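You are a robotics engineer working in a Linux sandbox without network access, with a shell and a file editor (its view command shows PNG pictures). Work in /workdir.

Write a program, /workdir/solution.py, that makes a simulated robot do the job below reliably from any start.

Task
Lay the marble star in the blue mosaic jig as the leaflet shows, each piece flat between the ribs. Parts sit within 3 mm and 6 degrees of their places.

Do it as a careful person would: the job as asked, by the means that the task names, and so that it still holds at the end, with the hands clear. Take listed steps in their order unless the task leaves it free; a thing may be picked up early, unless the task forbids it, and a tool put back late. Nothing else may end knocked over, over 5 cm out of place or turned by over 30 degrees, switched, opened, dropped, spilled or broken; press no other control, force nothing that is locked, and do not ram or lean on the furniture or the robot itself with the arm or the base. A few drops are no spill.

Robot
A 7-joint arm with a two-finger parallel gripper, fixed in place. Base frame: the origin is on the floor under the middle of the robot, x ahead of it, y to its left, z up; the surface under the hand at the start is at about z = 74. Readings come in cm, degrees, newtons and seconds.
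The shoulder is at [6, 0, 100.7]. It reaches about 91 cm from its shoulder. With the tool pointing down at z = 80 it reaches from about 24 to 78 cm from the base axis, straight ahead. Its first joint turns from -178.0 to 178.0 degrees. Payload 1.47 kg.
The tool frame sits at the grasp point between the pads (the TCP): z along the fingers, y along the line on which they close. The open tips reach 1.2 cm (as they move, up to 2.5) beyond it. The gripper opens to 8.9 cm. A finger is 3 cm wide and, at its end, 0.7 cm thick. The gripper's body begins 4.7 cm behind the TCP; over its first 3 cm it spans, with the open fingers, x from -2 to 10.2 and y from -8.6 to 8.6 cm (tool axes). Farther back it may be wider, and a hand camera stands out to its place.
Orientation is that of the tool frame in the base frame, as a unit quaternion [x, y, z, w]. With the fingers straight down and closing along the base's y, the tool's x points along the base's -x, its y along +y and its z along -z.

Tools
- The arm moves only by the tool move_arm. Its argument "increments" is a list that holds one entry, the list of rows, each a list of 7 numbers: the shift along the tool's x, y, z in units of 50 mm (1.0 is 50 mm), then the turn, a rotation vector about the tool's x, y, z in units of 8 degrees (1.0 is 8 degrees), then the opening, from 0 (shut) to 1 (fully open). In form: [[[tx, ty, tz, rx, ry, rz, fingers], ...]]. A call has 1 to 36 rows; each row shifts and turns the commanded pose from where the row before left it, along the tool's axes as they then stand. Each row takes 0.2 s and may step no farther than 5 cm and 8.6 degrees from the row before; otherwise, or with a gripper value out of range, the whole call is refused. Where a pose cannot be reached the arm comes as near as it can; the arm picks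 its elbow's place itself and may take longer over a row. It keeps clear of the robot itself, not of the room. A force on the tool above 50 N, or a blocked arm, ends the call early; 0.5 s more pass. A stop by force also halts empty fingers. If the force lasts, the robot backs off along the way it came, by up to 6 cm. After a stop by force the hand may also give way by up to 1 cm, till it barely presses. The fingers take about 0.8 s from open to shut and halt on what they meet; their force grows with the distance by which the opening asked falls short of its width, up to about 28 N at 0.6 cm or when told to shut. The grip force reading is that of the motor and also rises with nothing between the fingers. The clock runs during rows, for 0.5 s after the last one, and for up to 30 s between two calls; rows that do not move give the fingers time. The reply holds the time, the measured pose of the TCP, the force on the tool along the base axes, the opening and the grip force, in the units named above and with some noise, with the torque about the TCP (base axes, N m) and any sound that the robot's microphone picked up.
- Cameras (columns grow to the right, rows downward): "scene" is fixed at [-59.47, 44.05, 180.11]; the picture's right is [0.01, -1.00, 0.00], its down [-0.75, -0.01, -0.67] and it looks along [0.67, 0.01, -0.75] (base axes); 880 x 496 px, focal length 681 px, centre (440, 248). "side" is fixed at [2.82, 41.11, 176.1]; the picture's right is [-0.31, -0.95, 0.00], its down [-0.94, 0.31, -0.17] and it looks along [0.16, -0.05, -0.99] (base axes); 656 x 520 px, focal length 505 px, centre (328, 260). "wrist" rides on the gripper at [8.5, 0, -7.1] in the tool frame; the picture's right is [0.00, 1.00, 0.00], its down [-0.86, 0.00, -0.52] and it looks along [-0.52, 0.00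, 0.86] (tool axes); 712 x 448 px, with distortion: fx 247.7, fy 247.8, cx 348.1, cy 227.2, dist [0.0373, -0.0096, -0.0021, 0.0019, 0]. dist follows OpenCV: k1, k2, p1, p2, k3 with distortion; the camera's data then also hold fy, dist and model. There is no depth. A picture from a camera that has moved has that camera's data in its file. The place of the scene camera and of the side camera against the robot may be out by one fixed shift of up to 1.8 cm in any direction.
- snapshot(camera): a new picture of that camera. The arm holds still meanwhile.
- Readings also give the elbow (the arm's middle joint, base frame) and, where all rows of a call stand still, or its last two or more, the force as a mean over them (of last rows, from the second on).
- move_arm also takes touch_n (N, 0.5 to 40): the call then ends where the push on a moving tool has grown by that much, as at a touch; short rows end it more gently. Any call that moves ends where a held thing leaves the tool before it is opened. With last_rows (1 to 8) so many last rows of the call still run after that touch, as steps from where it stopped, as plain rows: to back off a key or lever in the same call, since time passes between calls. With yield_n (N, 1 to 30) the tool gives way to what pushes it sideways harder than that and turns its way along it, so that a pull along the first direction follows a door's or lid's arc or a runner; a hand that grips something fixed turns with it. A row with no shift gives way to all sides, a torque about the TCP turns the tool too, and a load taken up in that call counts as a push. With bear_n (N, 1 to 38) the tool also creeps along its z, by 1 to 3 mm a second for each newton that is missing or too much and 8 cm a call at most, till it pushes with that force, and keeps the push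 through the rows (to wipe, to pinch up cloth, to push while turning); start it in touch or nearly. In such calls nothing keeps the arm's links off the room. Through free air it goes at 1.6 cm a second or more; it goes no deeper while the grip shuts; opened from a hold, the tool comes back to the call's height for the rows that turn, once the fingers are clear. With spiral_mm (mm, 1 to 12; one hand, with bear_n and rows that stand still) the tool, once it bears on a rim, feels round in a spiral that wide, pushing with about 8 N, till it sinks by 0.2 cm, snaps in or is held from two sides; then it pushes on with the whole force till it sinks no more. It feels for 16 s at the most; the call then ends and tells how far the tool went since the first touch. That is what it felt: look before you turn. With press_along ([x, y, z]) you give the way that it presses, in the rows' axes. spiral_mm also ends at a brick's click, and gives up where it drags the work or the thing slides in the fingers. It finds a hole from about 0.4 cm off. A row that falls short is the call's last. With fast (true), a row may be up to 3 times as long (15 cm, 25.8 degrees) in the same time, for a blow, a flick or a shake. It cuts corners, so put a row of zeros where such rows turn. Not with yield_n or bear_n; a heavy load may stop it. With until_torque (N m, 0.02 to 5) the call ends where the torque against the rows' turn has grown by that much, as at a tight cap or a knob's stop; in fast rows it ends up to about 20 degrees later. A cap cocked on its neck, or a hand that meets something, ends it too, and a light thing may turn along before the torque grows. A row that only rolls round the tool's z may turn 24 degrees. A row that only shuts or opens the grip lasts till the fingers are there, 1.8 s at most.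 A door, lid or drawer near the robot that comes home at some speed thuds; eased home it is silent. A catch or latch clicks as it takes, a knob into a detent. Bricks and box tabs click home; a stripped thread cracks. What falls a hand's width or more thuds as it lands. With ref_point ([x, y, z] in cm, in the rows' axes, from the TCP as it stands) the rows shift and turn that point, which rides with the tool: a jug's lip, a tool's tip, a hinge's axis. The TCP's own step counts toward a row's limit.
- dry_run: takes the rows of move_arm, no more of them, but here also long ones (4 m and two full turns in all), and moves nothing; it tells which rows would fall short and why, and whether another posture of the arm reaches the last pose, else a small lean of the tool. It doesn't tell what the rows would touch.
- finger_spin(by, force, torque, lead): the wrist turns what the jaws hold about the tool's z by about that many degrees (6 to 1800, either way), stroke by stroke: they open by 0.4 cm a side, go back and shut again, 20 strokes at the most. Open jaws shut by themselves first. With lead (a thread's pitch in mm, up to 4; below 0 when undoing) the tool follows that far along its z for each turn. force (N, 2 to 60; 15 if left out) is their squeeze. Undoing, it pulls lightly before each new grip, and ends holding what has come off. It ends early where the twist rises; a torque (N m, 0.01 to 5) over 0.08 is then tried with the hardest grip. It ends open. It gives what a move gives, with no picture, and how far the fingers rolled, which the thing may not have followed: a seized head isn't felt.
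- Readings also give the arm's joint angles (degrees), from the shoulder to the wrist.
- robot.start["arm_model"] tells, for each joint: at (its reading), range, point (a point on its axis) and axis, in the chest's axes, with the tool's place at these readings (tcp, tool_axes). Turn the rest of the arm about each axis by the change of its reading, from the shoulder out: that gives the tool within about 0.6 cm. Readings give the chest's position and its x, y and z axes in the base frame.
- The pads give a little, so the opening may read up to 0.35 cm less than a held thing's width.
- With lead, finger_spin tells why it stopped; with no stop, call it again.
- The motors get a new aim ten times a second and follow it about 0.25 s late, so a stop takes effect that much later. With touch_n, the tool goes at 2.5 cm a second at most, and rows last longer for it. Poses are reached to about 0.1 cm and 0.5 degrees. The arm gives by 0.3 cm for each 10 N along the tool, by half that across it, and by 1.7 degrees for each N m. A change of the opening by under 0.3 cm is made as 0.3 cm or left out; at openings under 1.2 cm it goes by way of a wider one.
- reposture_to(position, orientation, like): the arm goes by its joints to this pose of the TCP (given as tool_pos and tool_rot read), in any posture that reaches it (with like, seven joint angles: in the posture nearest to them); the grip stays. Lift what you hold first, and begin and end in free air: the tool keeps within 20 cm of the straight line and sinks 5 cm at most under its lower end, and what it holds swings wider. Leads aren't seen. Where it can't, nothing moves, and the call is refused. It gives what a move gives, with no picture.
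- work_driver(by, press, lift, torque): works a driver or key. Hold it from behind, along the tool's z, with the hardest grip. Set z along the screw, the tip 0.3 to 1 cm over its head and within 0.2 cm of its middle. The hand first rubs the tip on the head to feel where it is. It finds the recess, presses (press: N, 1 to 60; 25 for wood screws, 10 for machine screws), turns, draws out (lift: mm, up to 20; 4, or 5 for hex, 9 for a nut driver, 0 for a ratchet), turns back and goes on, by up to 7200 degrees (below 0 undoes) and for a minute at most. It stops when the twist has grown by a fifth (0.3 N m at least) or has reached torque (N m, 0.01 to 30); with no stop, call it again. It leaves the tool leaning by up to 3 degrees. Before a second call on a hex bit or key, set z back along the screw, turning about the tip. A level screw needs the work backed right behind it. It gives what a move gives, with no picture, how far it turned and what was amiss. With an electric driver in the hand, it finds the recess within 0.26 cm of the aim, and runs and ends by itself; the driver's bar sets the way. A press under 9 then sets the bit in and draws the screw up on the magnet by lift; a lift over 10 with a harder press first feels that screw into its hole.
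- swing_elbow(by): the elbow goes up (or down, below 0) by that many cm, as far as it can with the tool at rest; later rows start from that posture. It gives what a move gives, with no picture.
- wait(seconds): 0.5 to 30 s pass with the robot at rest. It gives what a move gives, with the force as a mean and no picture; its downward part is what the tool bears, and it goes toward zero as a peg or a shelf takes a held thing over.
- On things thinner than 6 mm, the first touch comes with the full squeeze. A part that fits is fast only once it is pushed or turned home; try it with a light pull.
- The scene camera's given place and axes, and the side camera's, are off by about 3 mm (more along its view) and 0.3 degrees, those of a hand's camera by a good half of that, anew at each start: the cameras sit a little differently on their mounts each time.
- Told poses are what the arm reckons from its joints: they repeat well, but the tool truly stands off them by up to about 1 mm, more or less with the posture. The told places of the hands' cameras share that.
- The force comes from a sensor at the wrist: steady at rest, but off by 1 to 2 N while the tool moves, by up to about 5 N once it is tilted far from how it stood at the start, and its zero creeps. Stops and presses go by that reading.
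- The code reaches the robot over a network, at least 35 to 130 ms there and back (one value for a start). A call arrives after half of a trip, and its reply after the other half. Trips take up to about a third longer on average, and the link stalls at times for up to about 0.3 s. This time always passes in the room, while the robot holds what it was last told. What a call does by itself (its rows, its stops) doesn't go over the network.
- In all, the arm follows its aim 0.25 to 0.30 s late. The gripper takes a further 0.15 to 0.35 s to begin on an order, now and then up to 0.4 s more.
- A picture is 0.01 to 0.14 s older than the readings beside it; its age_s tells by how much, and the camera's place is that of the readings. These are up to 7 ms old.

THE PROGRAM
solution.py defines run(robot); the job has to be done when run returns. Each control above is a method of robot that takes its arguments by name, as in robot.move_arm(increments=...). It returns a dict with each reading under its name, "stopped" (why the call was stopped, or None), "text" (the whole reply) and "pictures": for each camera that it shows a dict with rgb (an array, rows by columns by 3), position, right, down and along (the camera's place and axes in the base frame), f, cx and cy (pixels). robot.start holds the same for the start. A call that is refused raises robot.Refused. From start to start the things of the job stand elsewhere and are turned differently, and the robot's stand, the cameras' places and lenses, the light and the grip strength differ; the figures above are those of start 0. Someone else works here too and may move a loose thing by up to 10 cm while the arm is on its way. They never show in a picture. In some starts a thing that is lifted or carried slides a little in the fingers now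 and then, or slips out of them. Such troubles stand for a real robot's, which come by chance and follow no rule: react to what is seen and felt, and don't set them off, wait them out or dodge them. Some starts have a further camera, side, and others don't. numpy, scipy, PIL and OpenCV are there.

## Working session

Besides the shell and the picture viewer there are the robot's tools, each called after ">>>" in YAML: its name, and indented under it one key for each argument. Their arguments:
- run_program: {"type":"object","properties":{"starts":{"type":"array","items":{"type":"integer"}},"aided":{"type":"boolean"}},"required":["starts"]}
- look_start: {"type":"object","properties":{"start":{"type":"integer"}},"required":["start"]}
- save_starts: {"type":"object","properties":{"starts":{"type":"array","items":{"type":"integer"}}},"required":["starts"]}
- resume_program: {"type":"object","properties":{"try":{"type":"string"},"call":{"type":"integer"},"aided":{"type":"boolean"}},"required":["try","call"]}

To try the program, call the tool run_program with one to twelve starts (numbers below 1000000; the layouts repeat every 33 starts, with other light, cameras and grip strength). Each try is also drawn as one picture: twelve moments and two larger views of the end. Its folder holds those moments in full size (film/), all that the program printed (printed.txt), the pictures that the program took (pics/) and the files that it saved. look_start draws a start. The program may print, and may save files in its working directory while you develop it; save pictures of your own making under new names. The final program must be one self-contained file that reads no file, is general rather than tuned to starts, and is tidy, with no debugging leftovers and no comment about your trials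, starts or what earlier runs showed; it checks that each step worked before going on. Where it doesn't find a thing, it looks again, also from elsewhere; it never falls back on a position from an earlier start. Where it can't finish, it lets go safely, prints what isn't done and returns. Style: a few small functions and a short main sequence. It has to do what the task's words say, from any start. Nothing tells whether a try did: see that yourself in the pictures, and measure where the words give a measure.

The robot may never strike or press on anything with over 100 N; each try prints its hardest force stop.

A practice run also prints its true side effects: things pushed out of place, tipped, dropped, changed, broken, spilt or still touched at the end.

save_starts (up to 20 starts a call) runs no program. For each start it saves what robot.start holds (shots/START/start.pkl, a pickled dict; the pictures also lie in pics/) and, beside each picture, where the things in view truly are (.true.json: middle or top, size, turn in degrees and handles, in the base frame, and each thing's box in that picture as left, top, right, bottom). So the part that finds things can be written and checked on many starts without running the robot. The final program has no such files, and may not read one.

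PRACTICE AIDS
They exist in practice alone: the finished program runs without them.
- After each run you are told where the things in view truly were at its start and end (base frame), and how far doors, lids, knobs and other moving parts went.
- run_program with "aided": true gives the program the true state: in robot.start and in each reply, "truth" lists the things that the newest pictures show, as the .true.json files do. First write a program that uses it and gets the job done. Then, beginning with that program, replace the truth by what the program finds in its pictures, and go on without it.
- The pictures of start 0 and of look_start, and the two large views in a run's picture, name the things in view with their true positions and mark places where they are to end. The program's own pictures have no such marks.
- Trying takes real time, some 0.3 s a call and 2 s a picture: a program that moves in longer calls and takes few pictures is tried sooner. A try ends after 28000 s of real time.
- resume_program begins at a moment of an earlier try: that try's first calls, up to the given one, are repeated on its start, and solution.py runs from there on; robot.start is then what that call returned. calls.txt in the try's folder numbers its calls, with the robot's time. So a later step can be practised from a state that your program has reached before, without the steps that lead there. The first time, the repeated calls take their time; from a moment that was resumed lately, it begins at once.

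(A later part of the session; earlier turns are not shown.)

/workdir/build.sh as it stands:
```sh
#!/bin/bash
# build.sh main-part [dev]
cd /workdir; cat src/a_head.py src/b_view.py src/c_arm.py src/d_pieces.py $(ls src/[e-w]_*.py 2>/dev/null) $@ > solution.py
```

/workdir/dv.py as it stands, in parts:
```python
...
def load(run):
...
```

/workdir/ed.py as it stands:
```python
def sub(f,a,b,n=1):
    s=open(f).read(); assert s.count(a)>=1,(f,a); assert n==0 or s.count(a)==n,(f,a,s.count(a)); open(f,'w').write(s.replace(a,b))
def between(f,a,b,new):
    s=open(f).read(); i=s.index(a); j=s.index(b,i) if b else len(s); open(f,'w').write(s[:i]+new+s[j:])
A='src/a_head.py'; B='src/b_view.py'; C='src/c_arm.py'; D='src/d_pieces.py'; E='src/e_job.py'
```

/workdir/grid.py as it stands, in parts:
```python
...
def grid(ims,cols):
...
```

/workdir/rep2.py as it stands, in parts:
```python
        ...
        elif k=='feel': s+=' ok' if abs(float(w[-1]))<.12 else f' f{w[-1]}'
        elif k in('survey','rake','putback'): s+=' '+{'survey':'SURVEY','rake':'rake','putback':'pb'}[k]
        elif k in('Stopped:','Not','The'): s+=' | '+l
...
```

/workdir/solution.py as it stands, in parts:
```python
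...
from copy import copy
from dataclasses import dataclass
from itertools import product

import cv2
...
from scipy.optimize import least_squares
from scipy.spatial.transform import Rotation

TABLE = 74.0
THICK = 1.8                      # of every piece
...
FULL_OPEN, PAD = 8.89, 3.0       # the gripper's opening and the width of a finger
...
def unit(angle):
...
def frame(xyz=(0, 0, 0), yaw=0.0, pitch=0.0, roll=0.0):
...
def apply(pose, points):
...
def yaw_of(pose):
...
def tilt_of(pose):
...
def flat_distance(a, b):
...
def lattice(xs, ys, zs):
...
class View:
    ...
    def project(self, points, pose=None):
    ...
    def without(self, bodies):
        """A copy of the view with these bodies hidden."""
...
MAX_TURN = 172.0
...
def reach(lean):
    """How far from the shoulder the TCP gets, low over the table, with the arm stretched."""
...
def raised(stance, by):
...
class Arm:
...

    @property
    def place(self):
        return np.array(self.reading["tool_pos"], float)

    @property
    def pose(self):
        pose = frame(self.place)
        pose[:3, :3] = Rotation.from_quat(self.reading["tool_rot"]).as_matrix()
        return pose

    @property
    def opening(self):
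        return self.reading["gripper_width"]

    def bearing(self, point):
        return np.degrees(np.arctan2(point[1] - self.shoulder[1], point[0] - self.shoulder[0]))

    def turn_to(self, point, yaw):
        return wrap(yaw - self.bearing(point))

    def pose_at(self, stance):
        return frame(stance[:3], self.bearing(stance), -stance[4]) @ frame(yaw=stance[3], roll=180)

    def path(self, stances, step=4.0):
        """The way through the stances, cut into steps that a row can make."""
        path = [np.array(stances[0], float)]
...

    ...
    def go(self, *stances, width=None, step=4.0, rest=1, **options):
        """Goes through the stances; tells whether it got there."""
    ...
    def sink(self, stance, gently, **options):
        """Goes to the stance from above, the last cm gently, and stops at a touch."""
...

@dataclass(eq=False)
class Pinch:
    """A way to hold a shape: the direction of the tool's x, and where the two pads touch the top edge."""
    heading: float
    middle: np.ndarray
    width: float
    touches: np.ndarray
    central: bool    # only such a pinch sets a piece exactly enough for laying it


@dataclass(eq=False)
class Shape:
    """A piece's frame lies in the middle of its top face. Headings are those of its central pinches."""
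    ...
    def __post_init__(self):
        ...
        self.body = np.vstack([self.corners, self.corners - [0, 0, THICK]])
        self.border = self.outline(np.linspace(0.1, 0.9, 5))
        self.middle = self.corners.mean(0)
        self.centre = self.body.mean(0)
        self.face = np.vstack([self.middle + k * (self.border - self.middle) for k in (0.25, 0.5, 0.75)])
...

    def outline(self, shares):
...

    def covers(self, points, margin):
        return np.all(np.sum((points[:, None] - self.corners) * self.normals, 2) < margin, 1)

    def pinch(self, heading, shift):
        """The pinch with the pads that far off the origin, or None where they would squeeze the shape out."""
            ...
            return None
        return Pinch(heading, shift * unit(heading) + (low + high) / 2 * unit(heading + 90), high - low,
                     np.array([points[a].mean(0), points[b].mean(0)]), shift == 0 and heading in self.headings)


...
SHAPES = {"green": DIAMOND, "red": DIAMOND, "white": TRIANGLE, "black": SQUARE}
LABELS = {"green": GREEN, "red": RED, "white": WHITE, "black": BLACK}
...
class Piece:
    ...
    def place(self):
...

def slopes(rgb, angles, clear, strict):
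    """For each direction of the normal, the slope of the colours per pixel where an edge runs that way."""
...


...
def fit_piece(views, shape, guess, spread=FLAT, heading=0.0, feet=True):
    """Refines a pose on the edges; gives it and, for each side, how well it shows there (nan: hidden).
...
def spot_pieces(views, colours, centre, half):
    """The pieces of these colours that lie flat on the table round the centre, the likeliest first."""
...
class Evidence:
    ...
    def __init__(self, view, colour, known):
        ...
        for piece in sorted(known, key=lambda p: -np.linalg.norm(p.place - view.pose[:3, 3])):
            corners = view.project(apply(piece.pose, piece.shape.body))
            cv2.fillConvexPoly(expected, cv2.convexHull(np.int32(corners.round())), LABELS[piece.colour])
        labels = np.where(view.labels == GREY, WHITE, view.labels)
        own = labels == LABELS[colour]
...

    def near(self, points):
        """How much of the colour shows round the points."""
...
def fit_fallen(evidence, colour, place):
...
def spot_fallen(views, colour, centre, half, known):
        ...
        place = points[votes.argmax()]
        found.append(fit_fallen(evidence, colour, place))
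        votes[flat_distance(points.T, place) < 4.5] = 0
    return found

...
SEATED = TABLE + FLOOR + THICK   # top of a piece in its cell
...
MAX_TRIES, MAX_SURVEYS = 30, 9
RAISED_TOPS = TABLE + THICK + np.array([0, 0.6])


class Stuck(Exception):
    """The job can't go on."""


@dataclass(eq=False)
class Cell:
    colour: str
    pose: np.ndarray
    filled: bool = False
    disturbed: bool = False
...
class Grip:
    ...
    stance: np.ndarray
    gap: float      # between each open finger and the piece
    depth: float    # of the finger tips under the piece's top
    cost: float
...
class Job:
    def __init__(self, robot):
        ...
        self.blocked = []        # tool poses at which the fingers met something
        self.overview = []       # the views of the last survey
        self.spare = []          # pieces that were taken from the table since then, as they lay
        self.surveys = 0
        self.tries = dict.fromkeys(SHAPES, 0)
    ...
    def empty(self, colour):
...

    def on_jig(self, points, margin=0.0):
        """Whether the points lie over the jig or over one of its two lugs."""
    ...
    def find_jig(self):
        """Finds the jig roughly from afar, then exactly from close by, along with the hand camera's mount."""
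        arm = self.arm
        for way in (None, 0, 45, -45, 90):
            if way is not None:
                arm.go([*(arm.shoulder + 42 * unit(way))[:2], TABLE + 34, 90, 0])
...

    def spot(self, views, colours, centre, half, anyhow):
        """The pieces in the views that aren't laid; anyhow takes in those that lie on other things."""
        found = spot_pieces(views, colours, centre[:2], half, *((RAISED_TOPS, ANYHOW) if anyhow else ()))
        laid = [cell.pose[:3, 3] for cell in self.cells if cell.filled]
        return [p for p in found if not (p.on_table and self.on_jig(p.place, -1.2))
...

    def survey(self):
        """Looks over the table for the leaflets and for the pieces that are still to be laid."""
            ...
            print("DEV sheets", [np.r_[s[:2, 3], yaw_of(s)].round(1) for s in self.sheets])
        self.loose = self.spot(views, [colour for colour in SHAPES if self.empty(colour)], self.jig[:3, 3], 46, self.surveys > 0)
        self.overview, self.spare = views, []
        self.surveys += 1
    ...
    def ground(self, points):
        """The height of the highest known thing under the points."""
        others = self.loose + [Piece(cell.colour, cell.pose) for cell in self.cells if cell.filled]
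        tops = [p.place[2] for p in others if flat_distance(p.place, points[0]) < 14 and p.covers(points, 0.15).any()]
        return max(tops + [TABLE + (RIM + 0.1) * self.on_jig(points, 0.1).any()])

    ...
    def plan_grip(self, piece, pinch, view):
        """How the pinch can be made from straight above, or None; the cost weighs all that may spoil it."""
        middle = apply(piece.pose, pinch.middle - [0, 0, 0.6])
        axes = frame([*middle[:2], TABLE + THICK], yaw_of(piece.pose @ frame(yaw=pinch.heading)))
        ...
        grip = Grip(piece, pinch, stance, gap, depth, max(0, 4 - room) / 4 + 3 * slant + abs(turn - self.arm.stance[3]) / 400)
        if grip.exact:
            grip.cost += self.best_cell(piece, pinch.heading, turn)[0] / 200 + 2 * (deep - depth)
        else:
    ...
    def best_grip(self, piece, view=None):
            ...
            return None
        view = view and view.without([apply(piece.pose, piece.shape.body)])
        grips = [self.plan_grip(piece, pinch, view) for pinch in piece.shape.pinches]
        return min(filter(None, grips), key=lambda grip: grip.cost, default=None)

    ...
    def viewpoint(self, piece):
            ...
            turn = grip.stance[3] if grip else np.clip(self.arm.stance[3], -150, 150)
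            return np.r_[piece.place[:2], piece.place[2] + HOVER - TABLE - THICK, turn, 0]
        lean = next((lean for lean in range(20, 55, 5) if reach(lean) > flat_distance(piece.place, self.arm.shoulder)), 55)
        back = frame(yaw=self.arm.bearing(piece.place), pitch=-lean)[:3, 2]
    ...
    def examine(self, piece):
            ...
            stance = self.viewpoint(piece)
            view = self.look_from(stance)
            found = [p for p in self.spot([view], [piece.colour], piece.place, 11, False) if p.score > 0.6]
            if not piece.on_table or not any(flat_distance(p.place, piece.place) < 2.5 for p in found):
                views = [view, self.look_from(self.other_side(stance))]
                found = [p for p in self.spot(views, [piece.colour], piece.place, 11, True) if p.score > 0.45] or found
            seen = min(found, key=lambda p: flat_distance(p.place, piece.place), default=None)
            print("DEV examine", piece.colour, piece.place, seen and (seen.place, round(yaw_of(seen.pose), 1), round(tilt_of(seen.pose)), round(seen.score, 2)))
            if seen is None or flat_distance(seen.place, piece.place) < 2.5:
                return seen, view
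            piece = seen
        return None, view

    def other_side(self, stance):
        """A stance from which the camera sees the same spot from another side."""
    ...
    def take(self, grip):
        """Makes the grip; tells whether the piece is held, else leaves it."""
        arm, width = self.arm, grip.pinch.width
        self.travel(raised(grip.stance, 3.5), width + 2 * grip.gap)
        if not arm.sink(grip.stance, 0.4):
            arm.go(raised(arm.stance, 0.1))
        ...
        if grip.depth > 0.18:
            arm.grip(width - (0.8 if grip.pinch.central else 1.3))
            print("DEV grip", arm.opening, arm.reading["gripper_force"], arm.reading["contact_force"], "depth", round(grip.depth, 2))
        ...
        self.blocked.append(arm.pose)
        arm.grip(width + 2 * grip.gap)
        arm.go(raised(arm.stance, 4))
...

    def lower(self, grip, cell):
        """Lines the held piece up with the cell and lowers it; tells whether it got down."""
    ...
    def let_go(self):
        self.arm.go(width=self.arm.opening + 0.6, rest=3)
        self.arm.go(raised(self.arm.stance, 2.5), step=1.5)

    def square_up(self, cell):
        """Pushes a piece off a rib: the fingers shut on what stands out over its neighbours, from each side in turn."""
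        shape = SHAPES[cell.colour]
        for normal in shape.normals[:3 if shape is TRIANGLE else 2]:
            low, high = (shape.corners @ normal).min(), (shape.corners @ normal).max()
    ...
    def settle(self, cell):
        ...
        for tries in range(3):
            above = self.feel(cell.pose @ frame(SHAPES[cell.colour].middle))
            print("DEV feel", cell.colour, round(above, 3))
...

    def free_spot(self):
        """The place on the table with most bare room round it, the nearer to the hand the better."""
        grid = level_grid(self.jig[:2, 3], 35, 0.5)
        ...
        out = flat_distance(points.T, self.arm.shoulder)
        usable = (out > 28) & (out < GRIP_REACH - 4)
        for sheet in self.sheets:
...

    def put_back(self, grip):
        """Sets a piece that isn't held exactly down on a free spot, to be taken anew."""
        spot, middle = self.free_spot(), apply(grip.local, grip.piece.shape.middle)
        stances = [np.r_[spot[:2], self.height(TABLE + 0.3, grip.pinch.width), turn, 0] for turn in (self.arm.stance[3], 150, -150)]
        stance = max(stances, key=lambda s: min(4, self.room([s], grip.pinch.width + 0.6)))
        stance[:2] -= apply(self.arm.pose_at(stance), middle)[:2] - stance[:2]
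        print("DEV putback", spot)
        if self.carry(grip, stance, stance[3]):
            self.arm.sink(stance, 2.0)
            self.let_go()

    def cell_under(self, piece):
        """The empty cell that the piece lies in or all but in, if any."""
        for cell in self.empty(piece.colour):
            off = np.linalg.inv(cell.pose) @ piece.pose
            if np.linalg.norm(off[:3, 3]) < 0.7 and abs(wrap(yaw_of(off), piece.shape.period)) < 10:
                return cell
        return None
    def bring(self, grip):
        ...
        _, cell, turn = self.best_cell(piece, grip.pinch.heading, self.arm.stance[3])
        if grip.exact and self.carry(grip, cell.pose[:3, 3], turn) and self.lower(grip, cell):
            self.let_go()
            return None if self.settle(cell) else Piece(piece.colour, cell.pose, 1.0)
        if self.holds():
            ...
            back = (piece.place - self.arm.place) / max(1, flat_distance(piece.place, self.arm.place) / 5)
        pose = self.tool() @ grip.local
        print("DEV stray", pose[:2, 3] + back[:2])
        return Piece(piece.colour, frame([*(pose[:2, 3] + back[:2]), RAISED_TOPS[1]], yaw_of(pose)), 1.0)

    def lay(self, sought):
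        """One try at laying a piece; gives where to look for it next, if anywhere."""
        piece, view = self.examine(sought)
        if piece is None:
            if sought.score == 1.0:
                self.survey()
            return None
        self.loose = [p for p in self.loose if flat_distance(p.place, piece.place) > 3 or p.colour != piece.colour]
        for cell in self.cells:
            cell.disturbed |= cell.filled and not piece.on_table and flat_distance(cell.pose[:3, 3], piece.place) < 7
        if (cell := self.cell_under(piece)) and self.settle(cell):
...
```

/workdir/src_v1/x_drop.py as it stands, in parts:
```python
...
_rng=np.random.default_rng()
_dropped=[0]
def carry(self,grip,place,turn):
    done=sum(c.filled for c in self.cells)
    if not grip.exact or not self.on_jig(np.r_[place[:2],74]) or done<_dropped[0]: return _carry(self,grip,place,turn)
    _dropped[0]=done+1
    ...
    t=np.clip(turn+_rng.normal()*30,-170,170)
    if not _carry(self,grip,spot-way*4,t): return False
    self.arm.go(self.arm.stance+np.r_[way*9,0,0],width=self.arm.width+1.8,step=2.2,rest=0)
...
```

```bash
cd /workdir && python - <<'E'
from ed import *
sub(A,'from dataclasses import dataclass\n','from dataclasses import dataclass\nfrom functools import cached_property\n')
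sub(A,'from scipy.spatial.transform','from scipy.spatial import ConvexHull\nfrom scipy.spatial.transform')
between(D,'''class Pinch:''','''@dataclass(eq=False)
class Shape''','''class Pinch:
    """A way to hold a shape: the directions of the tool's x and y, and the highest points that the pads touch."""
    heading: float
    across: np.ndarray
    middle: np.ndarray
    width: float
    touches: np.ndarray
    central: bool = False    # only such a pinch sets a piece exactly enough for laying it


''')
sub(D,'''        self.border = self.outline(np.linspace(0.1, 0.9, 5))
''','''        self.border = self.outline(np.linspace(0.1, 0.9, 5))
        self.rims = np.vstack([self.outline(np.linspace(0, 1, 25)) - [0, 0, down] for down in (0, THICK)])
''')
sub(D,'''    def covers(self, points, margin):
        return np.all(np.sum((points[:, None] - self.corners) * self.normals, 2) < margin, 1)

''','')
sub(D,'''        return Pinch(heading, shift * unit(heading) + (low + high) / 2 * unit(heading + 90), high - low,
                     np.array([points[a].mean(0), points[b].mean(0)]), shift == 0 and heading in self.headings)
''','''        middle = shift * unit(heading) + (low + high) / 2 * unit(heading + 90) - [0, 0, THICK / 2]
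        return Pinch(heading, unit(heading + 90), middle, high - low,
                     np.array([points[a].mean(0), points[b].mean(0)]), shift == 0 and heading in self.headings)
''')
between(D,'''    @property
    def on_table''','''def slopes''','''    @property
    def on_table(self):
        return self.place[2] < TABLE + THICK + 0.42 and tilt_of(self.pose) < 8

    @cached_property
    def body(self):
        return apply(self.pose, self.shape.body)

    @cached_property
    def footprint(self):
        return ConvexHull(self.body[:, :2]).equations

    def covers(self, points, margin):
        return np.all(points[:, :2] @ self.footprint[:, :2].T + self.footprint[:, 2] < margin, 1)

    def pinches(self):
        """By the edges while the piece is fairly level, by the faces where it is steep."""
        shape, tilt = self.shape, tilt_of(self.pose)
        level = np.degrees(np.arctan2(-self.pose[2, 0], self.pose[2, 1]))
        faces = [Pinch(level + turn, np.eye(3)[2], shape.centre, THICK, shape.body[[self.body[:, 2].argmax()]])
                 for turn in (0, 180)]
        return shape.pinches * bool(tilt < 55) + faces * bool(tilt > 25)


''')
sub(D,'''            corners = view.project(apply(piece.pose, piece.shape.body))
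            cv2.fillConvexPoly(expected, cv2.convexHull(np.int32(corners.round())), LABELS[piece.colour])
''','''            cv2.fillConvexPoly(expected, cv2.convexHull(np.int32(view.project(piece.body).round())), LABELS[piece.colour])
''')
sub(D,'''        found.append(fit_fallen(evidence, colour, place))
''','''        piece = fit_fallen(evidence, colour, place)
        if piece.on_table:
            level = frame([*piece.place[:2], TABLE + THICK], yaw_of(piece.pose))
            piece = Piece(colour, fit_piece(views, piece.shape, level)[0], piece.score)
        found.append(piece)
''')

between(E,'RAISED_TOPS =','\n\nclass Stuck','''TIPPING = 45                     # lean at which a piece that is held by its faces falls flat
''')
sub(E,'''class Cell:
    colour: str
    pose: np.ndarray
''','''class Cell(Piece):
    """A piece as it is to lie in the jig."""
''')
sub(E,'''    gap: float      # between each open finger and the piece
''','''    opening: float  # of the fingers on their way down
''')
sub(E,'''        self.overview = []       # the views of the last survey
        self.spare = []          # pieces that were taken from the table since then, as they lay
''','''        self.lost = []           # where pieces should have been but weren't found
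        self.overview = []       # the views of the last survey
        self.spare = []          # pieces that were taken from the table since then, as they lay
''')
sub(E,'''    def on_jig(self''','''    def laid(self):
        return [cell for cell in self.cells if cell.filled]

    def on_jig(self''')
between(E,'''    def spot(self, views''','''    def survey''','''    def plausible(self, pieces, score):
        """Those of the sighted pieces that score so well and can be loose ones within reach."""
        return [p for p in pieces if p.score > score and not (p.on_table and self.on_jig(p.place, -1.2))
                and all(np.linalg.norm(p.place - cell.place) > 1.2 for cell in self.laid())
                and flat_distance(p.place, self.jig[:3, 3]) < 48 and flat_distance(p.place, self.arm.shoulder) < reach(60) + 1]

''')
sub(E,'''        self.loose = self.spot(views, [colour for colour in SHAPES if self.empty(colour)], self.jig[:3, 3], 46, self.surveys > 0)
''','''        colours = [colour for colour in SHAPES if self.empty(colour)]
        self.loose = self.plausible(spot_pieces(views, colours, self.jig[:3, 3], 46), 0.2)
        self.loose += [piece for piece in self.lost if piece.colour in colours]
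''')
between(E,'''        others = self.loose + [Piece(cell''','''        return max(tops''','''        tops = [piece.body[:, 2].max() for piece in self.loose + self.laid() if piece.covers(points, 0.15).any()]
''')
between(E,'''        middle = apply(piece.pose, pinch.middle - [0, 0, 0.6])''','''        if grip.exact:
            grip.cost''','''        middle = apply(piece.pose, pinch.middle)
        axes = frame([*middle[:2], TABLE + THICK], yaw_of(piece.pose @ frame(yaw=pinch.heading)))
        turn = self.arm.turn_to(middle, yaw_of(axes))
        slant = np.linalg.norm(np.cross(piece.pose[:3, :3] @ pinch.across, axes[:3, 1]))
        x, y, _ = np.abs(apply(np.linalg.inv(axes) @ piece.pose, piece.shape.rims)).T
        opening = 2 * y[x < PAD / 2 + 0.2].max(initial=0) + (1.0 if piece.on_table else 1.3)
        across = np.linspace(pinch.width / 2 + 0.25, opening / 2 + 0.85, 4)
        prints = apply(axes, lattice(np.linspace(-1.6, 1.6, 9), np.r_[across, -across], [0]))
        top = apply(piece.pose, pinch.touches)[:, 2].min()
        deep = SHALLOW if pinch.central and piece.on_table and self.crowded(piece.colour) else DEEP + 2 * slant
        depth = min(deep, top - self.ground(prints) - 0.08)
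        stance = np.r_[middle[:2], self.height(top - depth, pinch.width), turn, 0]
        if abs(turn) > MAX_TURN or depth < 0.22 or opening > FULL_OPEN:
            return None
        room = self.room([stance], opening)
        grip = Grip(piece, pinch, stance, opening, depth, max(0, 4 - room) / 4 + 3 * slant + abs(turn - self.arm.stance[3]) / 400)
''')
sub(E,'''        view = view and view.without([apply(piece.pose, piece.shape.body)])
        grips = [self.plan_grip(piece, pinch, view) for pinch in piece.shape.pinches]
''','''        view = view and view.without([piece.body])
        grips = [self.plan_grip(piece, pinch, view) for pinch in piece.pinches()]
''')
sub(E,'''            return np.r_[piece.place[:2], piece.place[2] + HOVER - TABLE - THICK, turn, 0]
''','''            return np.r_[piece.place[:2], piece.body[:, 2].max() + HOVER - TABLE - THICK, turn, 0]
''')
between(E,'''            view = self.look_from(stance)
            found = [p for p in self.spot([view]''','''            print("DEV examine"''','''            view = self.look_from(stance)
            found = self.plausible(spot_pieces([view], [piece.colour], piece.place, 11), 0.6)
            if not piece.on_table or all(flat_distance(p.place, piece.place) > 2.5 for p in found):
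                found = self.search([view, self.look_from(self.other_side(stance))], piece)
            seen = min(found, key=lambda p: flat_distance(p.place, piece.place) + 4 * p.on_table, default=None)
''')
sub(E,'''    def other_side(self''','''    def search(self, views, piece):
        """Looks for a piece that was moved or has fallen; notes all of its colour that are near."""
        flat = self.plausible(spot_pieces(views, [piece.colour], piece.place, 11), 0.6)
        known = self.laid() + flat + [p for p in self.loose if p.on_table and p.colour != piece.colour]
        found = flat + self.plausible(spot_fallen(views, piece.colour, piece.place, 11, known), 0.42)
        for other in found:
            self.forget(other)
            self.loose.append(other)
        return found

    def forget(self, piece):
        self.loose = [p for p in self.loose if flat_distance(p.place, piece.place) > 2.5 or p.colour != piece.colour]

    def other_side(self''')
sub(E,'''            if seen is None or flat_distance(seen.place, piece.place) < 2.5:
                return seen, view
''','''            if seen:
                self.forget(seen)
            if seen is None or flat_distance(seen.place, piece.place) < 2.5:
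                return seen, view
''')
sub(E,'''        arm, width = self.arm, grip.pinch.width
        self.travel(raised(grip.stance, 3.5), width + 2 * grip.gap)
''','''        arm = self.arm
        self.travel(raised(grip.stance, 2.5 + grip.depth), grip.opening)
''')
sub(E,'arm.grip(width - (0.8 if grip.pinch.central else 1.3))','arm.grip(grip.pinch.width - 0.8 if grip.exact else 0)')
sub(E,'arm.grip(width + 2 * grip.gap)','arm.grip(grip.opening)')
between(E,'''    def carry(self''','''    def lower(self''','''    def carry(self, grip, goal):
        """Brings the held piece over a stance, low but clear of all others; tells whether it is still held."""
        z = self.sag + apply(grip.local, grip.piece.shape.body)[:, 2].max() + SEATED + (0.9 if grip.exact else 2.0)
        self.arm.go(np.r_[self.arm.stance[:2], z, self.arm.stance[3:]], step=1.5)
        return self.holds() and self.travel(np.r_[goal[:2], z, goal[3:]], step=3.0) and self.holds()

''')
sub(E,'''        self.arm.go(raised(self.arm.stance, 2.5), step=1.5)
''','''        self.arm.go(self.arm.stance - np.r_[3 * self.arm.pose[:3, 2], 0, 0], step=1.5)
''')
sub(E,'''    def free_spot(self):
        """The place on the table with most bare room round it, the nearer to the hand the better."""''','''    def free_spot(self, nearest):
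        """The place on the table, that far from the shoulder at least, with most bare room round it."""''')
sub(E,'usable = (out > 28) &','usable = (out > nearest) &')
between(E,'''    def put_back(self''','''    def cell_under''','''    def put_back(self, grip):
        """Sets a piece that isn't held exactly down flat on a free spot, to be taken anew."""
        arm = self.arm
        on_edge = abs(arm.opening - THICK) < 0.3
        spot = self.free_spot(48 if on_edge else 28)
        if on_edge:
            stances = [np.r_[spot[:2], TABLE + 3 + self.sag, turn, TIPPING] for turn in np.copysign(90, arm.stance[3]) * np.r_[1, -1]]
        else:
            stances = [np.r_[spot[:2], self.height(TABLE + 0.3, arm.opening), turn, 0] for turn in (arm.stance[3], 150, -150)]
        stance = max(stances, key=lambda s: min(4, self.room([s], arm.opening + 0.6)))
        stance[:2] -= apply(arm.pose_at(stance) @ grip.local, grip.piece.shape.centre)[:2] - spot[:2]
        print("DEV putback", spot, on_edge)
        if self.carry(grip, stance):
            arm.sink(stance, 2.0)
            self.let_go()

''')
sub(E,'self.carry(grip, cell.pose[:3, 3], turn)','self.carry(grip, np.r_[cell.place, turn, 0])')
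between(E,'''        pose = self.tool() @ grip.local
        print("DEV stray"''','''        for cell in self.cells:
            cell.disturbed''','''        pose = self.tool() @ grip.local
        print("DEV stray", pose[:2, 3] + back[:2])
        return Piece(piece.colour, frame([*(pose[:2, 3] + back[:2]), SEATED], yaw_of(pose)), 1.0)

    def lay(self, sought):
        """One try at laying a piece; gives where to look for it next, if anywhere."""
        piece, view = self.examine(sought)
        if piece is None:
            if sought.score > 0.75:
                self.lost.append(Piece(sought.colour, sought.pose, 0.6))
                self.survey()
            return None
''')
sub(E,'Piece(piece.colour, cell.pose, 1.0)','Piece(piece.colour, cell.pose, 1.0)')
sub(E,'cell.pose[:3, 3]','cell.place',0)
sub(E,'cell.pose @ frame(SHAPES[cell.colour].middle)','cell.pose @ frame(cell.shape.middle)')
sub(E,'        shape = SHAPES[cell.colour]\n','        shape = cell.shape\n')
s=open('src/x_drop.py').read()
s=s.replace('def carry(self,grip,place,turn):','def carry(self,grip,goal):\n    place,turn=goal[:3],goal[3]').replace('return _carry(self,grip,place,turn)','return _carry(self,grip,goal)').replace('_carry(self,grip,spot-way*4,t)','_carry(self,grip,np.r_[spot-way*4,t,0])').replace("_dropped=[0]","_dropped=[0]\nMAX_TRIES=45")
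open('src/x_drop.py','w').write(s)
E
./build.sh src/z_dev.py src/x_drop.py && python -m pyflakes solution.py 2>/dev/null | head; python - <<'E'
from solution import *
for roll in (0,40,90):
  for c in SHAPES:
    p=Piece(c,frame([40,10,76.5],30,0,roll)); print(c,roll,len(p.pinches()),p.covers(np.array([[40,10,0],[50,10,0]]),0),(p.pose[:3,:3]@unit(p.pinches()[-1].heading)).round(2),end=' | ')
E
```

```text
green 0 76 [ True False] [-0.99 -0.13  0.  ] | red 0 76 [ True False] [-0.99 -0.13  0.  ] | white 0 60 [ True False] [-0.97  0.26  0.  ] | black 0 80 [ True False] [-0.97  0.26  0.  ] | green 40 78 [ True False] [-0.87 -0.5   0.  ] | red 40 78 [ True False] [-0.87 -0.5   0.  ] | white 40 62 [ True False] [-0.87 -0.5   0.  ] | black 40 82 [ True False] [-0.87 -0.5   0.  ] | green 90 2 [ True False] [-0.87 -0.5   0.  ] | red 90 2 [ True False] [-0.87 -0.5   0.  ] | white 90 2 [False False] [-0.87 -0.5   0.  ] | black 90 2 [False False] [-0.87 -0.5   0.  ] | 
```

>>> run_program:
  starts: [26,27,28,29]
  aided: true

```text
start 26: the program ran to its end; ended at 1417 s after 729 calls; force stops 0; side effects: none; picture: runs/015_start26/film.png
truly, at the start (base frame, cm): green marble diamond middle [36.6, 28.4, 74.9], turned 114.0 degrees; red marble diamond middle [46.7, 25.5, 74.9], turned -83.0 degrees; green marble diamond middle [44.1, -7.9, 74.9], turned -13.0 degrees; red marble diamond middle [65.4, 25.6, 74.9], turned 24.0 degrees; green marble diamond middle [65.9, -6.6, 74.9], turned 155.0 degrees; red marble diamond middle [33.9, -6.9, 74.9], turned -80.0 degrees; green marble diamond middle [40.7, 3.2, 74.9], turned 16.0 degrees; red marble diamond middle [36.3, 16.7, 74.9], turned -63.0 degrees; white marble triangle middle [54.1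, 27.4, 74.9], turned -142.0 degrees; white marble triangle middle [44.7, -15.7, 74.9], turned -88.0 degrees; white marble triangle middle [73.7, 7.2, 74.9], turned -178.0 degrees; white marble triangle middle [53.6, -17.1, 74.9], turned -110.0 degrees; black marble square middle [34.9, 38.3, 74.9], turned -168.0 degrees; black marble square middle [56.3, -5.2, 74.9], turned -95.0 degrees; black marble square middle [64.1, 34.3, 74.9], turned -85.0 degrees; black marble square middle [75.2, -17.0, 74.9], turned 125.0 degrees
truly, at the end (base frame, cm): green marble diamond middle [57.3, 4.9, 75.7], turned -67.0 degrees; red marble diamond middle [57.3, 14.1, 75.7], turned -112.0 degrees; green marble diamond middle [53.5, 14.0, 75.7], turned -67.0 degrees; red marble diamond middle [53.5, 5.0, 75.7], turned -112.0 degrees; green marble diamond middle [60.0, 11.3, 75.7], turned -158.0 degrees; red marble diamond middle [60.0, 7.6, 75.7], turned -23.0 degrees; green marble diamond middle [50.8, 7.6, 75.7], turned 23.0 degrees; red marble diamond middle [50.9, 11.4, 75.7], turned -23.0 degrees; white marble triangle middle [62.8, 9.5, 75.7], turned 1.0 degrees; white marble triangle middle [55.4, 2.1, 75.7], turned -90.0 degrees; white marble triangle middle [48.0, 9.5, 75.7], turned -180.0 degrees; white marble triangle middle [55.5, 16.9, 75.7], turned 89.0 degrees; black marble square middle [48.9, 3.0, 75.7], turned 179.0 degrees; black marble square middle [61.9, 2.9, 75.7], turned -90.0 degrees; black marble square middle [48.9, 16.1, 75.7], turned -90.0 degrees; black marble square middle [61.9, 16.1, 75.7], turned 90.0 degrees

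start 27: the program ran to its end; ended at 1467 s after 759 calls; force stops 0; side effects: none; picture: runs/015_start27/film.png
truly, at the start (base frame, cm): green marble diamond middle [29.5, 36.1, 74.9], turned 52.0 degrees; red marble diamond middle [63.5, 39.8, 74.9], turned -94.0 degrees; green marble diamond middle [45.3, 5.5, 74.9], turned 0.0 degrees; red marble diamond middle [51.1, 35.9, 74.9], turned -7.0 degrees; green marble diamond middle [61.6, 4.5, 74.9], turned 17.0 degrees; red marble diamond middle [33.4, 4.9, 74.9], turned 12.0 degrees; green marble diamond middle [32.5, 14.4, 74.9], turned -33.0 degrees; red marble diamond middle [36.5, 25.6, 74.9], turned -150.0 degrees; white marble triangle middle [39.9, 42.1, 74.9], turned -86.0 degrees; white marble triangle middle [29.7, -3.4, 74.9], turned 162.0 degrees; white marble triangle middle [51.3, 44.3, 74.9], turned -36.0 degrees; white marble triangle middle [54.5, -3.5, 74.9], turned -55.0 degrees; black marble square middle [34.9, 48.5, 74.9], turned 2.0 degrees; black marble square middle [37.0, -6.4, 74.9], turned -167.0 degrees; black marble square middle [64.7, 13.7, 74.9], turned -82.0 degrees; black marble square middle [64.5, -6.5, 74.9], turned 169.0 degrees
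truly, at the end (base frame, cm):

start 28: the program ran to its end; ended at 1488 s after 750 calls; force stops 0; side effects: none; picture: runs/015_start28/film.png
truly, at the start (base frame, cm): green marble diamond middle [10.6, 43.8, 74.9], turned 45.0 degrees; red marble diamond middle [22.2, 56.9, 74.9], turned 39.0 degrees; green marble diamond middle [45.0, 54.2, 74.9], turned 147.0 degrees; red marble diamond middle [31.3, 67.7, 74.9], turned -48.0 degrees; green marble diamond middle [52.3, 42.9, 74.9], turned 50.0 degrees; red marble diamond middle [37.6, 30.1, 74.9], turned -5.0 degrees; green marble diamond middle [28.5, 24.4, 74.9], turned -172.0 degrees; red marble diamond middle [18.2, 36.3, 74.9], turned -78.0 degrees; white marble triangle middle [7.1, 60.3, 74.9], turned 77.0 degrees; white marble triangle middle [36.3, 17.7, 74.9], turned -141.0 degrees; white marble triangle middle [24.8, 74.6, 74.9], turned -145.0 degrees; white marble triangle middle [50.0, 31.0, 74.9], turned -50.0 degrees; black marble square middle [3.4, 50.6, 74.9], turned -85.0 degrees; black marble square middle [46.3, 20.3, 74.9], turned -44.0 degrees; black marble square middle [16.3, 62.8, 74.9], turned 69.0 degrees; black marble square middle [64.2, 38.0, 74.9], turned -161.0 degrees
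truly, at the end (base frame, cm):

start 29: the program ran to its end; ended at 1508 s after 786 calls; force stops 0; side effects: none; picture: runs/015_start29/film.png
truly, at the start (base frame, cm): green marble diamond middle [19.1, 39.4, 74.9], turned 40.0 degrees; red marble diamond middle [27.5, 51.0, 74.9], turned 66.0 degrees; green marble diamond middle [44.8, 26.2, 74.9], turned -110.0 degrees; red marble diamond middle [40.9, 57.6, 74.9], turned -161.0 degrees; green marble diamond middle [58.3, 40.9, 74.9], turned -80.0 degrees; red marble diamond middle [37.2, 15.4, 74.9], turned 46.0 degrees; green marble diamond middle [31.9, 22.8, 74.9], turned 118.0 degrees; red marble diamond middle [21.9, 29.7, 74.9], turned -65.0 degrees; white marble triangle middle [10.9, 48.5, 74.9], turned -150.0 degrees; white marble triangle middle [42.5, 7.2, 74.9], turned -27.0 degrees; white marble triangle middle [32.4, 63.9, 74.9], turned 172.0 degrees; white marble triangle middle [58.2, 26.0, 74.9], turned -21.0 degrees; black marble square middle [7.6, 39.5, 74.9], turned -65.0 degrees; black marble square middle [49.4, 13.9, 74.9], turned -137.0 degrees; black marble square middle [22.8, 56.7, 74.9], turned -46.0 degrees; black marble square middle [68.8, 38.0, 74.9], turned 39.0 degrees
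truly, at the end (base frame, cm):
```

```bash
cd /workdir && sed -i "s/'putback':'pb'}\[k\]/'putback':'pb'}[k]+'!'*('True' in l)/" rep2.py && python rep2.py 015
```

```text
== 015_start26
 SURVEY e
[34] green: e1.1/3 e0.9/11 p1.2 pb e ok e
[76] green: e0.8/8 e1.0/6 p1.27 pb e ok e
[118] green: e1.0/3 e1.1/7 p1.28 pb e ok e
[160] green: e0.9/5 p1.17 pb e ok ok e
[204] red: e1.3/40 e1.3/41 p1.61 pb e0.1/89 p1.14 pb! e ok e
[258] red: e1.0/6 p1.28 pb e ok e
[296] red: e2.3/6 e2.1/7 p1.06 pb e ok e
[338] red: e0.9/14 e0.9/14 p1.14 pb e ok ok ok ok ok ok ok e
[396] white: e1.0/89 p1.13 pb! e e p1.15 pb! e ok e
[450] white: e2.2/15 p1.15 pb e ok e
[488] white: e1.7/2 p1.16 pb e ok e
[526] white: e1.3/15 e1.2/26 p1.06 pb e ok ok ok ok ok ok e
[582] black: e e ok e
[610] black: e ok e- e
[640] black: e2.5/4 p1.11 pb e ok e NOGRIP rake e
[684] black: e1.7/23 p1.27 pb e ok3 ok3 | [729] The star is laid.
== 015_start27
 SURVEY e
[33] green: e0.5/24 e p1.1 pb e ok e
[75] green: e e p1.1 pb e ok e
[115] green: e1.6/13 e1.5/11 p1.3 pb e ok e
[157] green: e1.1/4 e1.1/7 p1.31 pb e ok ok e
[205] red: e2.2/19 p1.16 pb e ok e
[244] red: e1.7/30 p1.62 pb e e ok e
[291] red: e2.6/3 p1.21 pb e ok e
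[329] red: e1.4/56 p2.03 pb! e ok ok ok ok ok ok e
[381] white: e2.5/3 e2.6/0 p1.12 FAIL e2.6/1 e2.4/1 p1.13 pb! e0.3/24 e p1.1 pb e e ok e
[452] white: e2.5/2 e2.5/4 p1.19 FAIL e2.6/4 e2.5/2 p1.17 pb e2.5/2 e2.5/5 p1.28 pb e ok e
[519] white: e e p1.1 pb! e ok e
[561] white: e0.7/31 ok ok ok ok ok ok ok ok ok ok e
[598] black: e1.2/3 e1.2/3 p1.19 pb e ok e
[640] black: e0.8/16 e0.7/15 p1.21 pb e ok e
[682] black: e ok e
[708] black: e2.4/3 e2.1/14 p1.1 pb e ok3 ok3 ok | [759] The star is laid.
== 015_start28
 SURVEY e
[34] green: e1.0/1 e1.0/6 p1.27 pb e ok e
[77] green: e e0.8/14 p1.27 pb e ok e
[119] green: e0.7/36 e0.7/34 p1.0 pb e ok e
[162] green: e1.1/56 p1.67 pb! e ok ok ok e
[209] red: e2.0/18 p1.02 pb e f0.264 ok e
[257] red: e0.7/88 p1.18 pb! e ok e NOGRIP rake e
[302] red: e1.1/6 p1.29 pb e ok e
[342] red: e e ok ok ok ok e
[380] white: e e p1.1 pb e ok e
[420] white: e e p1.13 pb! e ok e pb e
[476] white: e p1.1 pb! e e ok e NOGRIP rake e e
[526] white: e p1.1 pb! e e ok e
[570] black: e2.4/7 e2.4/9 p1.26 pb e ok e
[612] black: e0.6/11 e0.7/15 p1.25 pb e ok e
[654] black: e1.2/40 e1.2/46 p1.1 pb e ok e
[697] black: e1.3/48 e1.3/48 p1.11 pb e ok3 ok3 ok ok | [750] The star is laid.
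== 015_start29
 SURVEY e p1.1 pb e
[42] green: e0.8/5 e1.0/9 p1.2 pb e e1.0/4 e1.0/10 p1.13 pb e ok e
[110] green: e1.0/3 p1.18 pb e ok e
[148] green: e0.9/7 e1.0/6 p1.2 pb e ok e
[191] green: e1.0/4 e0.9/8 p1.19 pb e ok ok e
[239] red: e2.5/2 e2.4/9 p1.31 pb e ok e
[281] red: e e ok e
[309] red: e1.3/47 e1.4/47 p1.82 pb e p1.11 pb! e f0.242 ok e
[375] red: e2.4/1 e2.4/8 p1.31 pb e ok ok ok ok ok ok ok ok e
[435] white: e e p1.1 pb! e ok e
[477] white: e ok e
[504] white: e p1.1 pb e ok SURVEY e
[555] white: e2.0/19 p1.16 pb e e ok ok ok e
[600] black: e0.5/12 p1.13 pb e e1.0/29 p1.1 pb e ok e e e ok e NOGRIP rake e
[693] black: e2.4/5 e2.6/4 p1.11 pb e ok e
[735] black: e1.3/30 e1.0/18 p1.19 pb e ok3 ok3 ok | [786] The star is laid.
```

View /workdir/runs/015_start28/film.png

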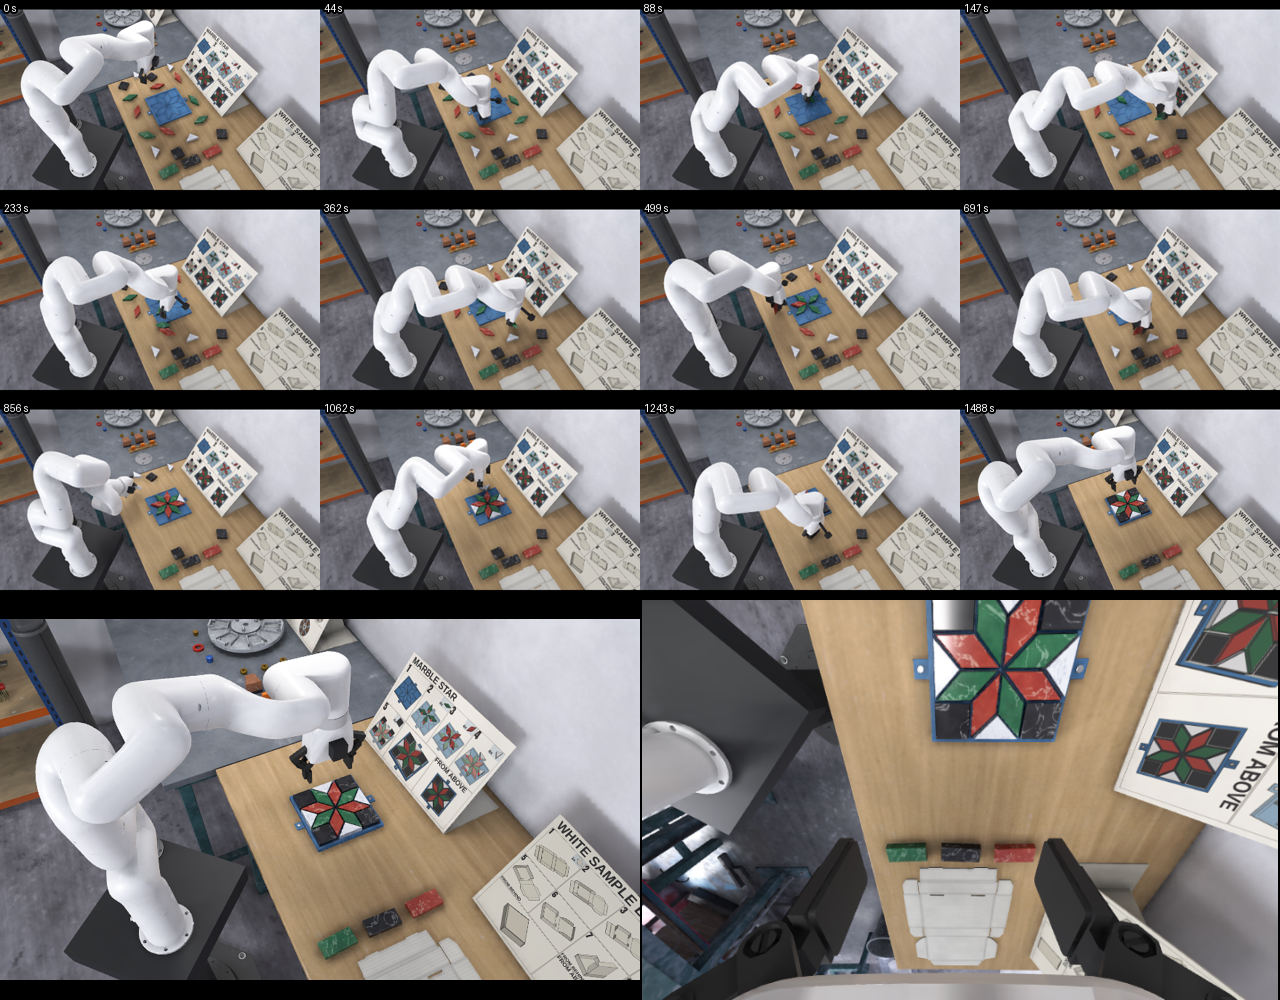

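```bash
cd /workdir && cat > t_tr.py <<'E'
import pickle,glob,sys
for pat in sys.argv[1:]:
  for d in sorted(glob.glob(f'runs/{pat}*')):
    L=pickle.load(open(d+'/log.pkl','rb'))
    s=''.join('.' if e['truth'] else 'N' if e['truth'] is None else 'E' for e in L)
    if 'E' in s or 'N' in s: print(d,s,[(e['n'],e['reading']['clock']) for e in L if not e['truth']][:2])
E
python t_tr.py 012 013 014 015; tail -3 runs/015_start28/calls.txt | cut -c1-200; ls runs/015_start28/film runs/015_start26/film | tr '\n' ' '
```

```text
runs/014_start20 .................................................................EEE.....EEEE.................................................................... [(290, 543.9), (292, 548.0)]
runs/015_start26 ........................................................................................................EEEEEEEEEEEEEEEEEEEEEEEEEEEEEEEEEEEEEEEEEEEEEEEEEEEEEEEEEEEEEE [(443, 861.6), (447, 868.4)]
runs/015_start27 ........................................................................................................................................EEEEEEEEEEEEEEEEEEEEEEEEEEEEEEEEEEEEEEEEEEEE [(554, 1075.5), (558, 1082.3)]
runs/015_start28 ...............................................................................EEE.............EEEEEEEEEEEEEEEEEEEEEEEEEEEEEEEEEEEEEEEEEEEEEEEEEEEEEEEEEEEEEEEEEEEEEEEEEEEEE [(344, 676.9), (346, 681.1)]
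runs/015_start29 ....................................................................................EE..EEEEEEEEEEEEE....................................................................EEEEEEEEEEEEEEEE [(339, 655.0), (341, 659.0)]
748 1483.3 s move_arm
749 1486.0 s move_arm
750 1488.4 s move_arm
runs/015_start26/film: 00_0s.png 01_44s.png 02_83s.png 03_145s.png 04_226s.png 05_324s.png 06_503s.png 07_660s.png 08_816s.png 09_1012s.png 10_1186s.png 11_1417s.png  runs/015_start28/film: 00_0s.png 01_44s.png 02_88s.png 03_147s.png 04_233s.png 05_362s.png 06_499s.png 07_691s.png 08_856s.png 09_1062s.png 10_1243s.png 11_1488s.png 
```

```bash
cd /workdir && cat > t_fl.py <<'E'
from tt import *
ims=[]
def add(run,n,P=None,S=5,h=(40,40)):
    E=[e for e in load(run+'/') if e['n']>=n]; e=E[0]; v=view(e); T=tool(e['reading'])
    c=v.project(np.r_[T[:2,3],75.6] if P is None else np.array(P)).astype(int); o=np.maximum(c-(45,65),0); im=img(e,(*o,*(o+(90,130))),4)
    cv2.putText(im,run[4:],(3,30),0,0.45,(0,255,255),1); ims.append(im)
for a in sys.argv[1:]:
    r,n=a.split(':'); add(r,int(n))
cv2.imwrite('v/a.png',grid(ims,4))
E
grep -e examine -e DROP -e putback runs/015_start28/out.txt | sed -n '/\[342\]/,+2p;/\[257\]/,+3p' | cut -c1-130; grep -e examine -e DROP -e putback runs/015_start29/out.txt | sed -n '/\[309\]/,+7p' | cut -c1-130; grep -e examine -e DROP -e putback runs/015_start26/out.txt | sed -n '/\[204\]/,+7p' | cut -c1-130
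```

```text
[257] DEV DROP red 5
[261] DEV examine red [30.53 51.39 76.6 ] (array([30.93, 51.38, 76.54]), -75.5, 88, 0.93)
[264] DEV putback [16.41 53.38 74.  ] True
[274] DEV examine red [16.11 51.86 76.6 ] (array([16.09, 51.85, 75.8 ]), 149.4, 0, 0.67)
[342] DEV DROP red 7
[346] DEV examine red [37.1  39.28 76.6 ] (array([43.23, 33.01, 75.8 ]), 60.8, 0, 0.87)
[348] DEV examine red [43.23 33.01 75.8 ] (array([43.17, 33.05, 75.8 ]), 59.3, 0, 0.85)
[309] DEV DROP red 6
[313] DEV examine red [33.2  42.33 76.6 ] (array([30.11, 40.38, 77.14]), -68.9, 47, 0.98)
[317] DEV examine red [30.11 40.38 77.14] (array([30.14, 40.38, 77.21]), 111.9, 47, 1.0)
[320] DEV putback [24.05 46.85 74.  ] False
[329] DEV examine red [23.56 46.4  76.6 ] (array([23.15, 45.85, 75.74]), 135.5, 90, 0.95)
[332] DEV putback [23.55 46.35 74.  ] True
[341] DEV examine red [22.57 43.75 76.6 ] (array([23.3 , 44.86, 75.8 ]), 4.4, 0, 0.7)
[368] DEV examine red [37.21 15.46 75.8 ] (array([37.26, 15.41, 75.8 ]), 46.2, 0, 0.76)
[204] DEV DROP red 4
[208] DEV examine red [62.64 11.64 76.6 ] (array([62.06, 14.82, 77.13]), 169.4, 40, 0.96)
[212] DEV examine red [62.06 14.82 77.13] (array([62.13, 14.81, 77.12]), 169.3, 41, 0.96)
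[215] DEV putback [66.88 25.52 74.  ] False
[224] DEV examine red [66.78 26.11 76.6 ] (array([66.57, 27.5 , 75.91]), 10.8, 89, 0.84)
[227] DEV putback [66.88 25.52 74.  ] True
[236] DEV examine red [65.48 24.98 76.6 ] (array([66.07, 25.3 , 75.8 ]), 92.4, 0, 0.89)
[251] DEV examine red [36.36 16.92 75.8 ] (array([36.32, 16.78, 75.8 ]), 117.6, 0, 0.95)
```

```bash
cd /workdir && python t_fl.py 015_start28:348 015_start28:349 015_start28:352 015_start28:354 015_start28:274 015_start28:275 015_start28:278 015_start28:280 015_start28:259 015_start28:261 015_start29:327 015_start29:329
```

```text
(no output)
```

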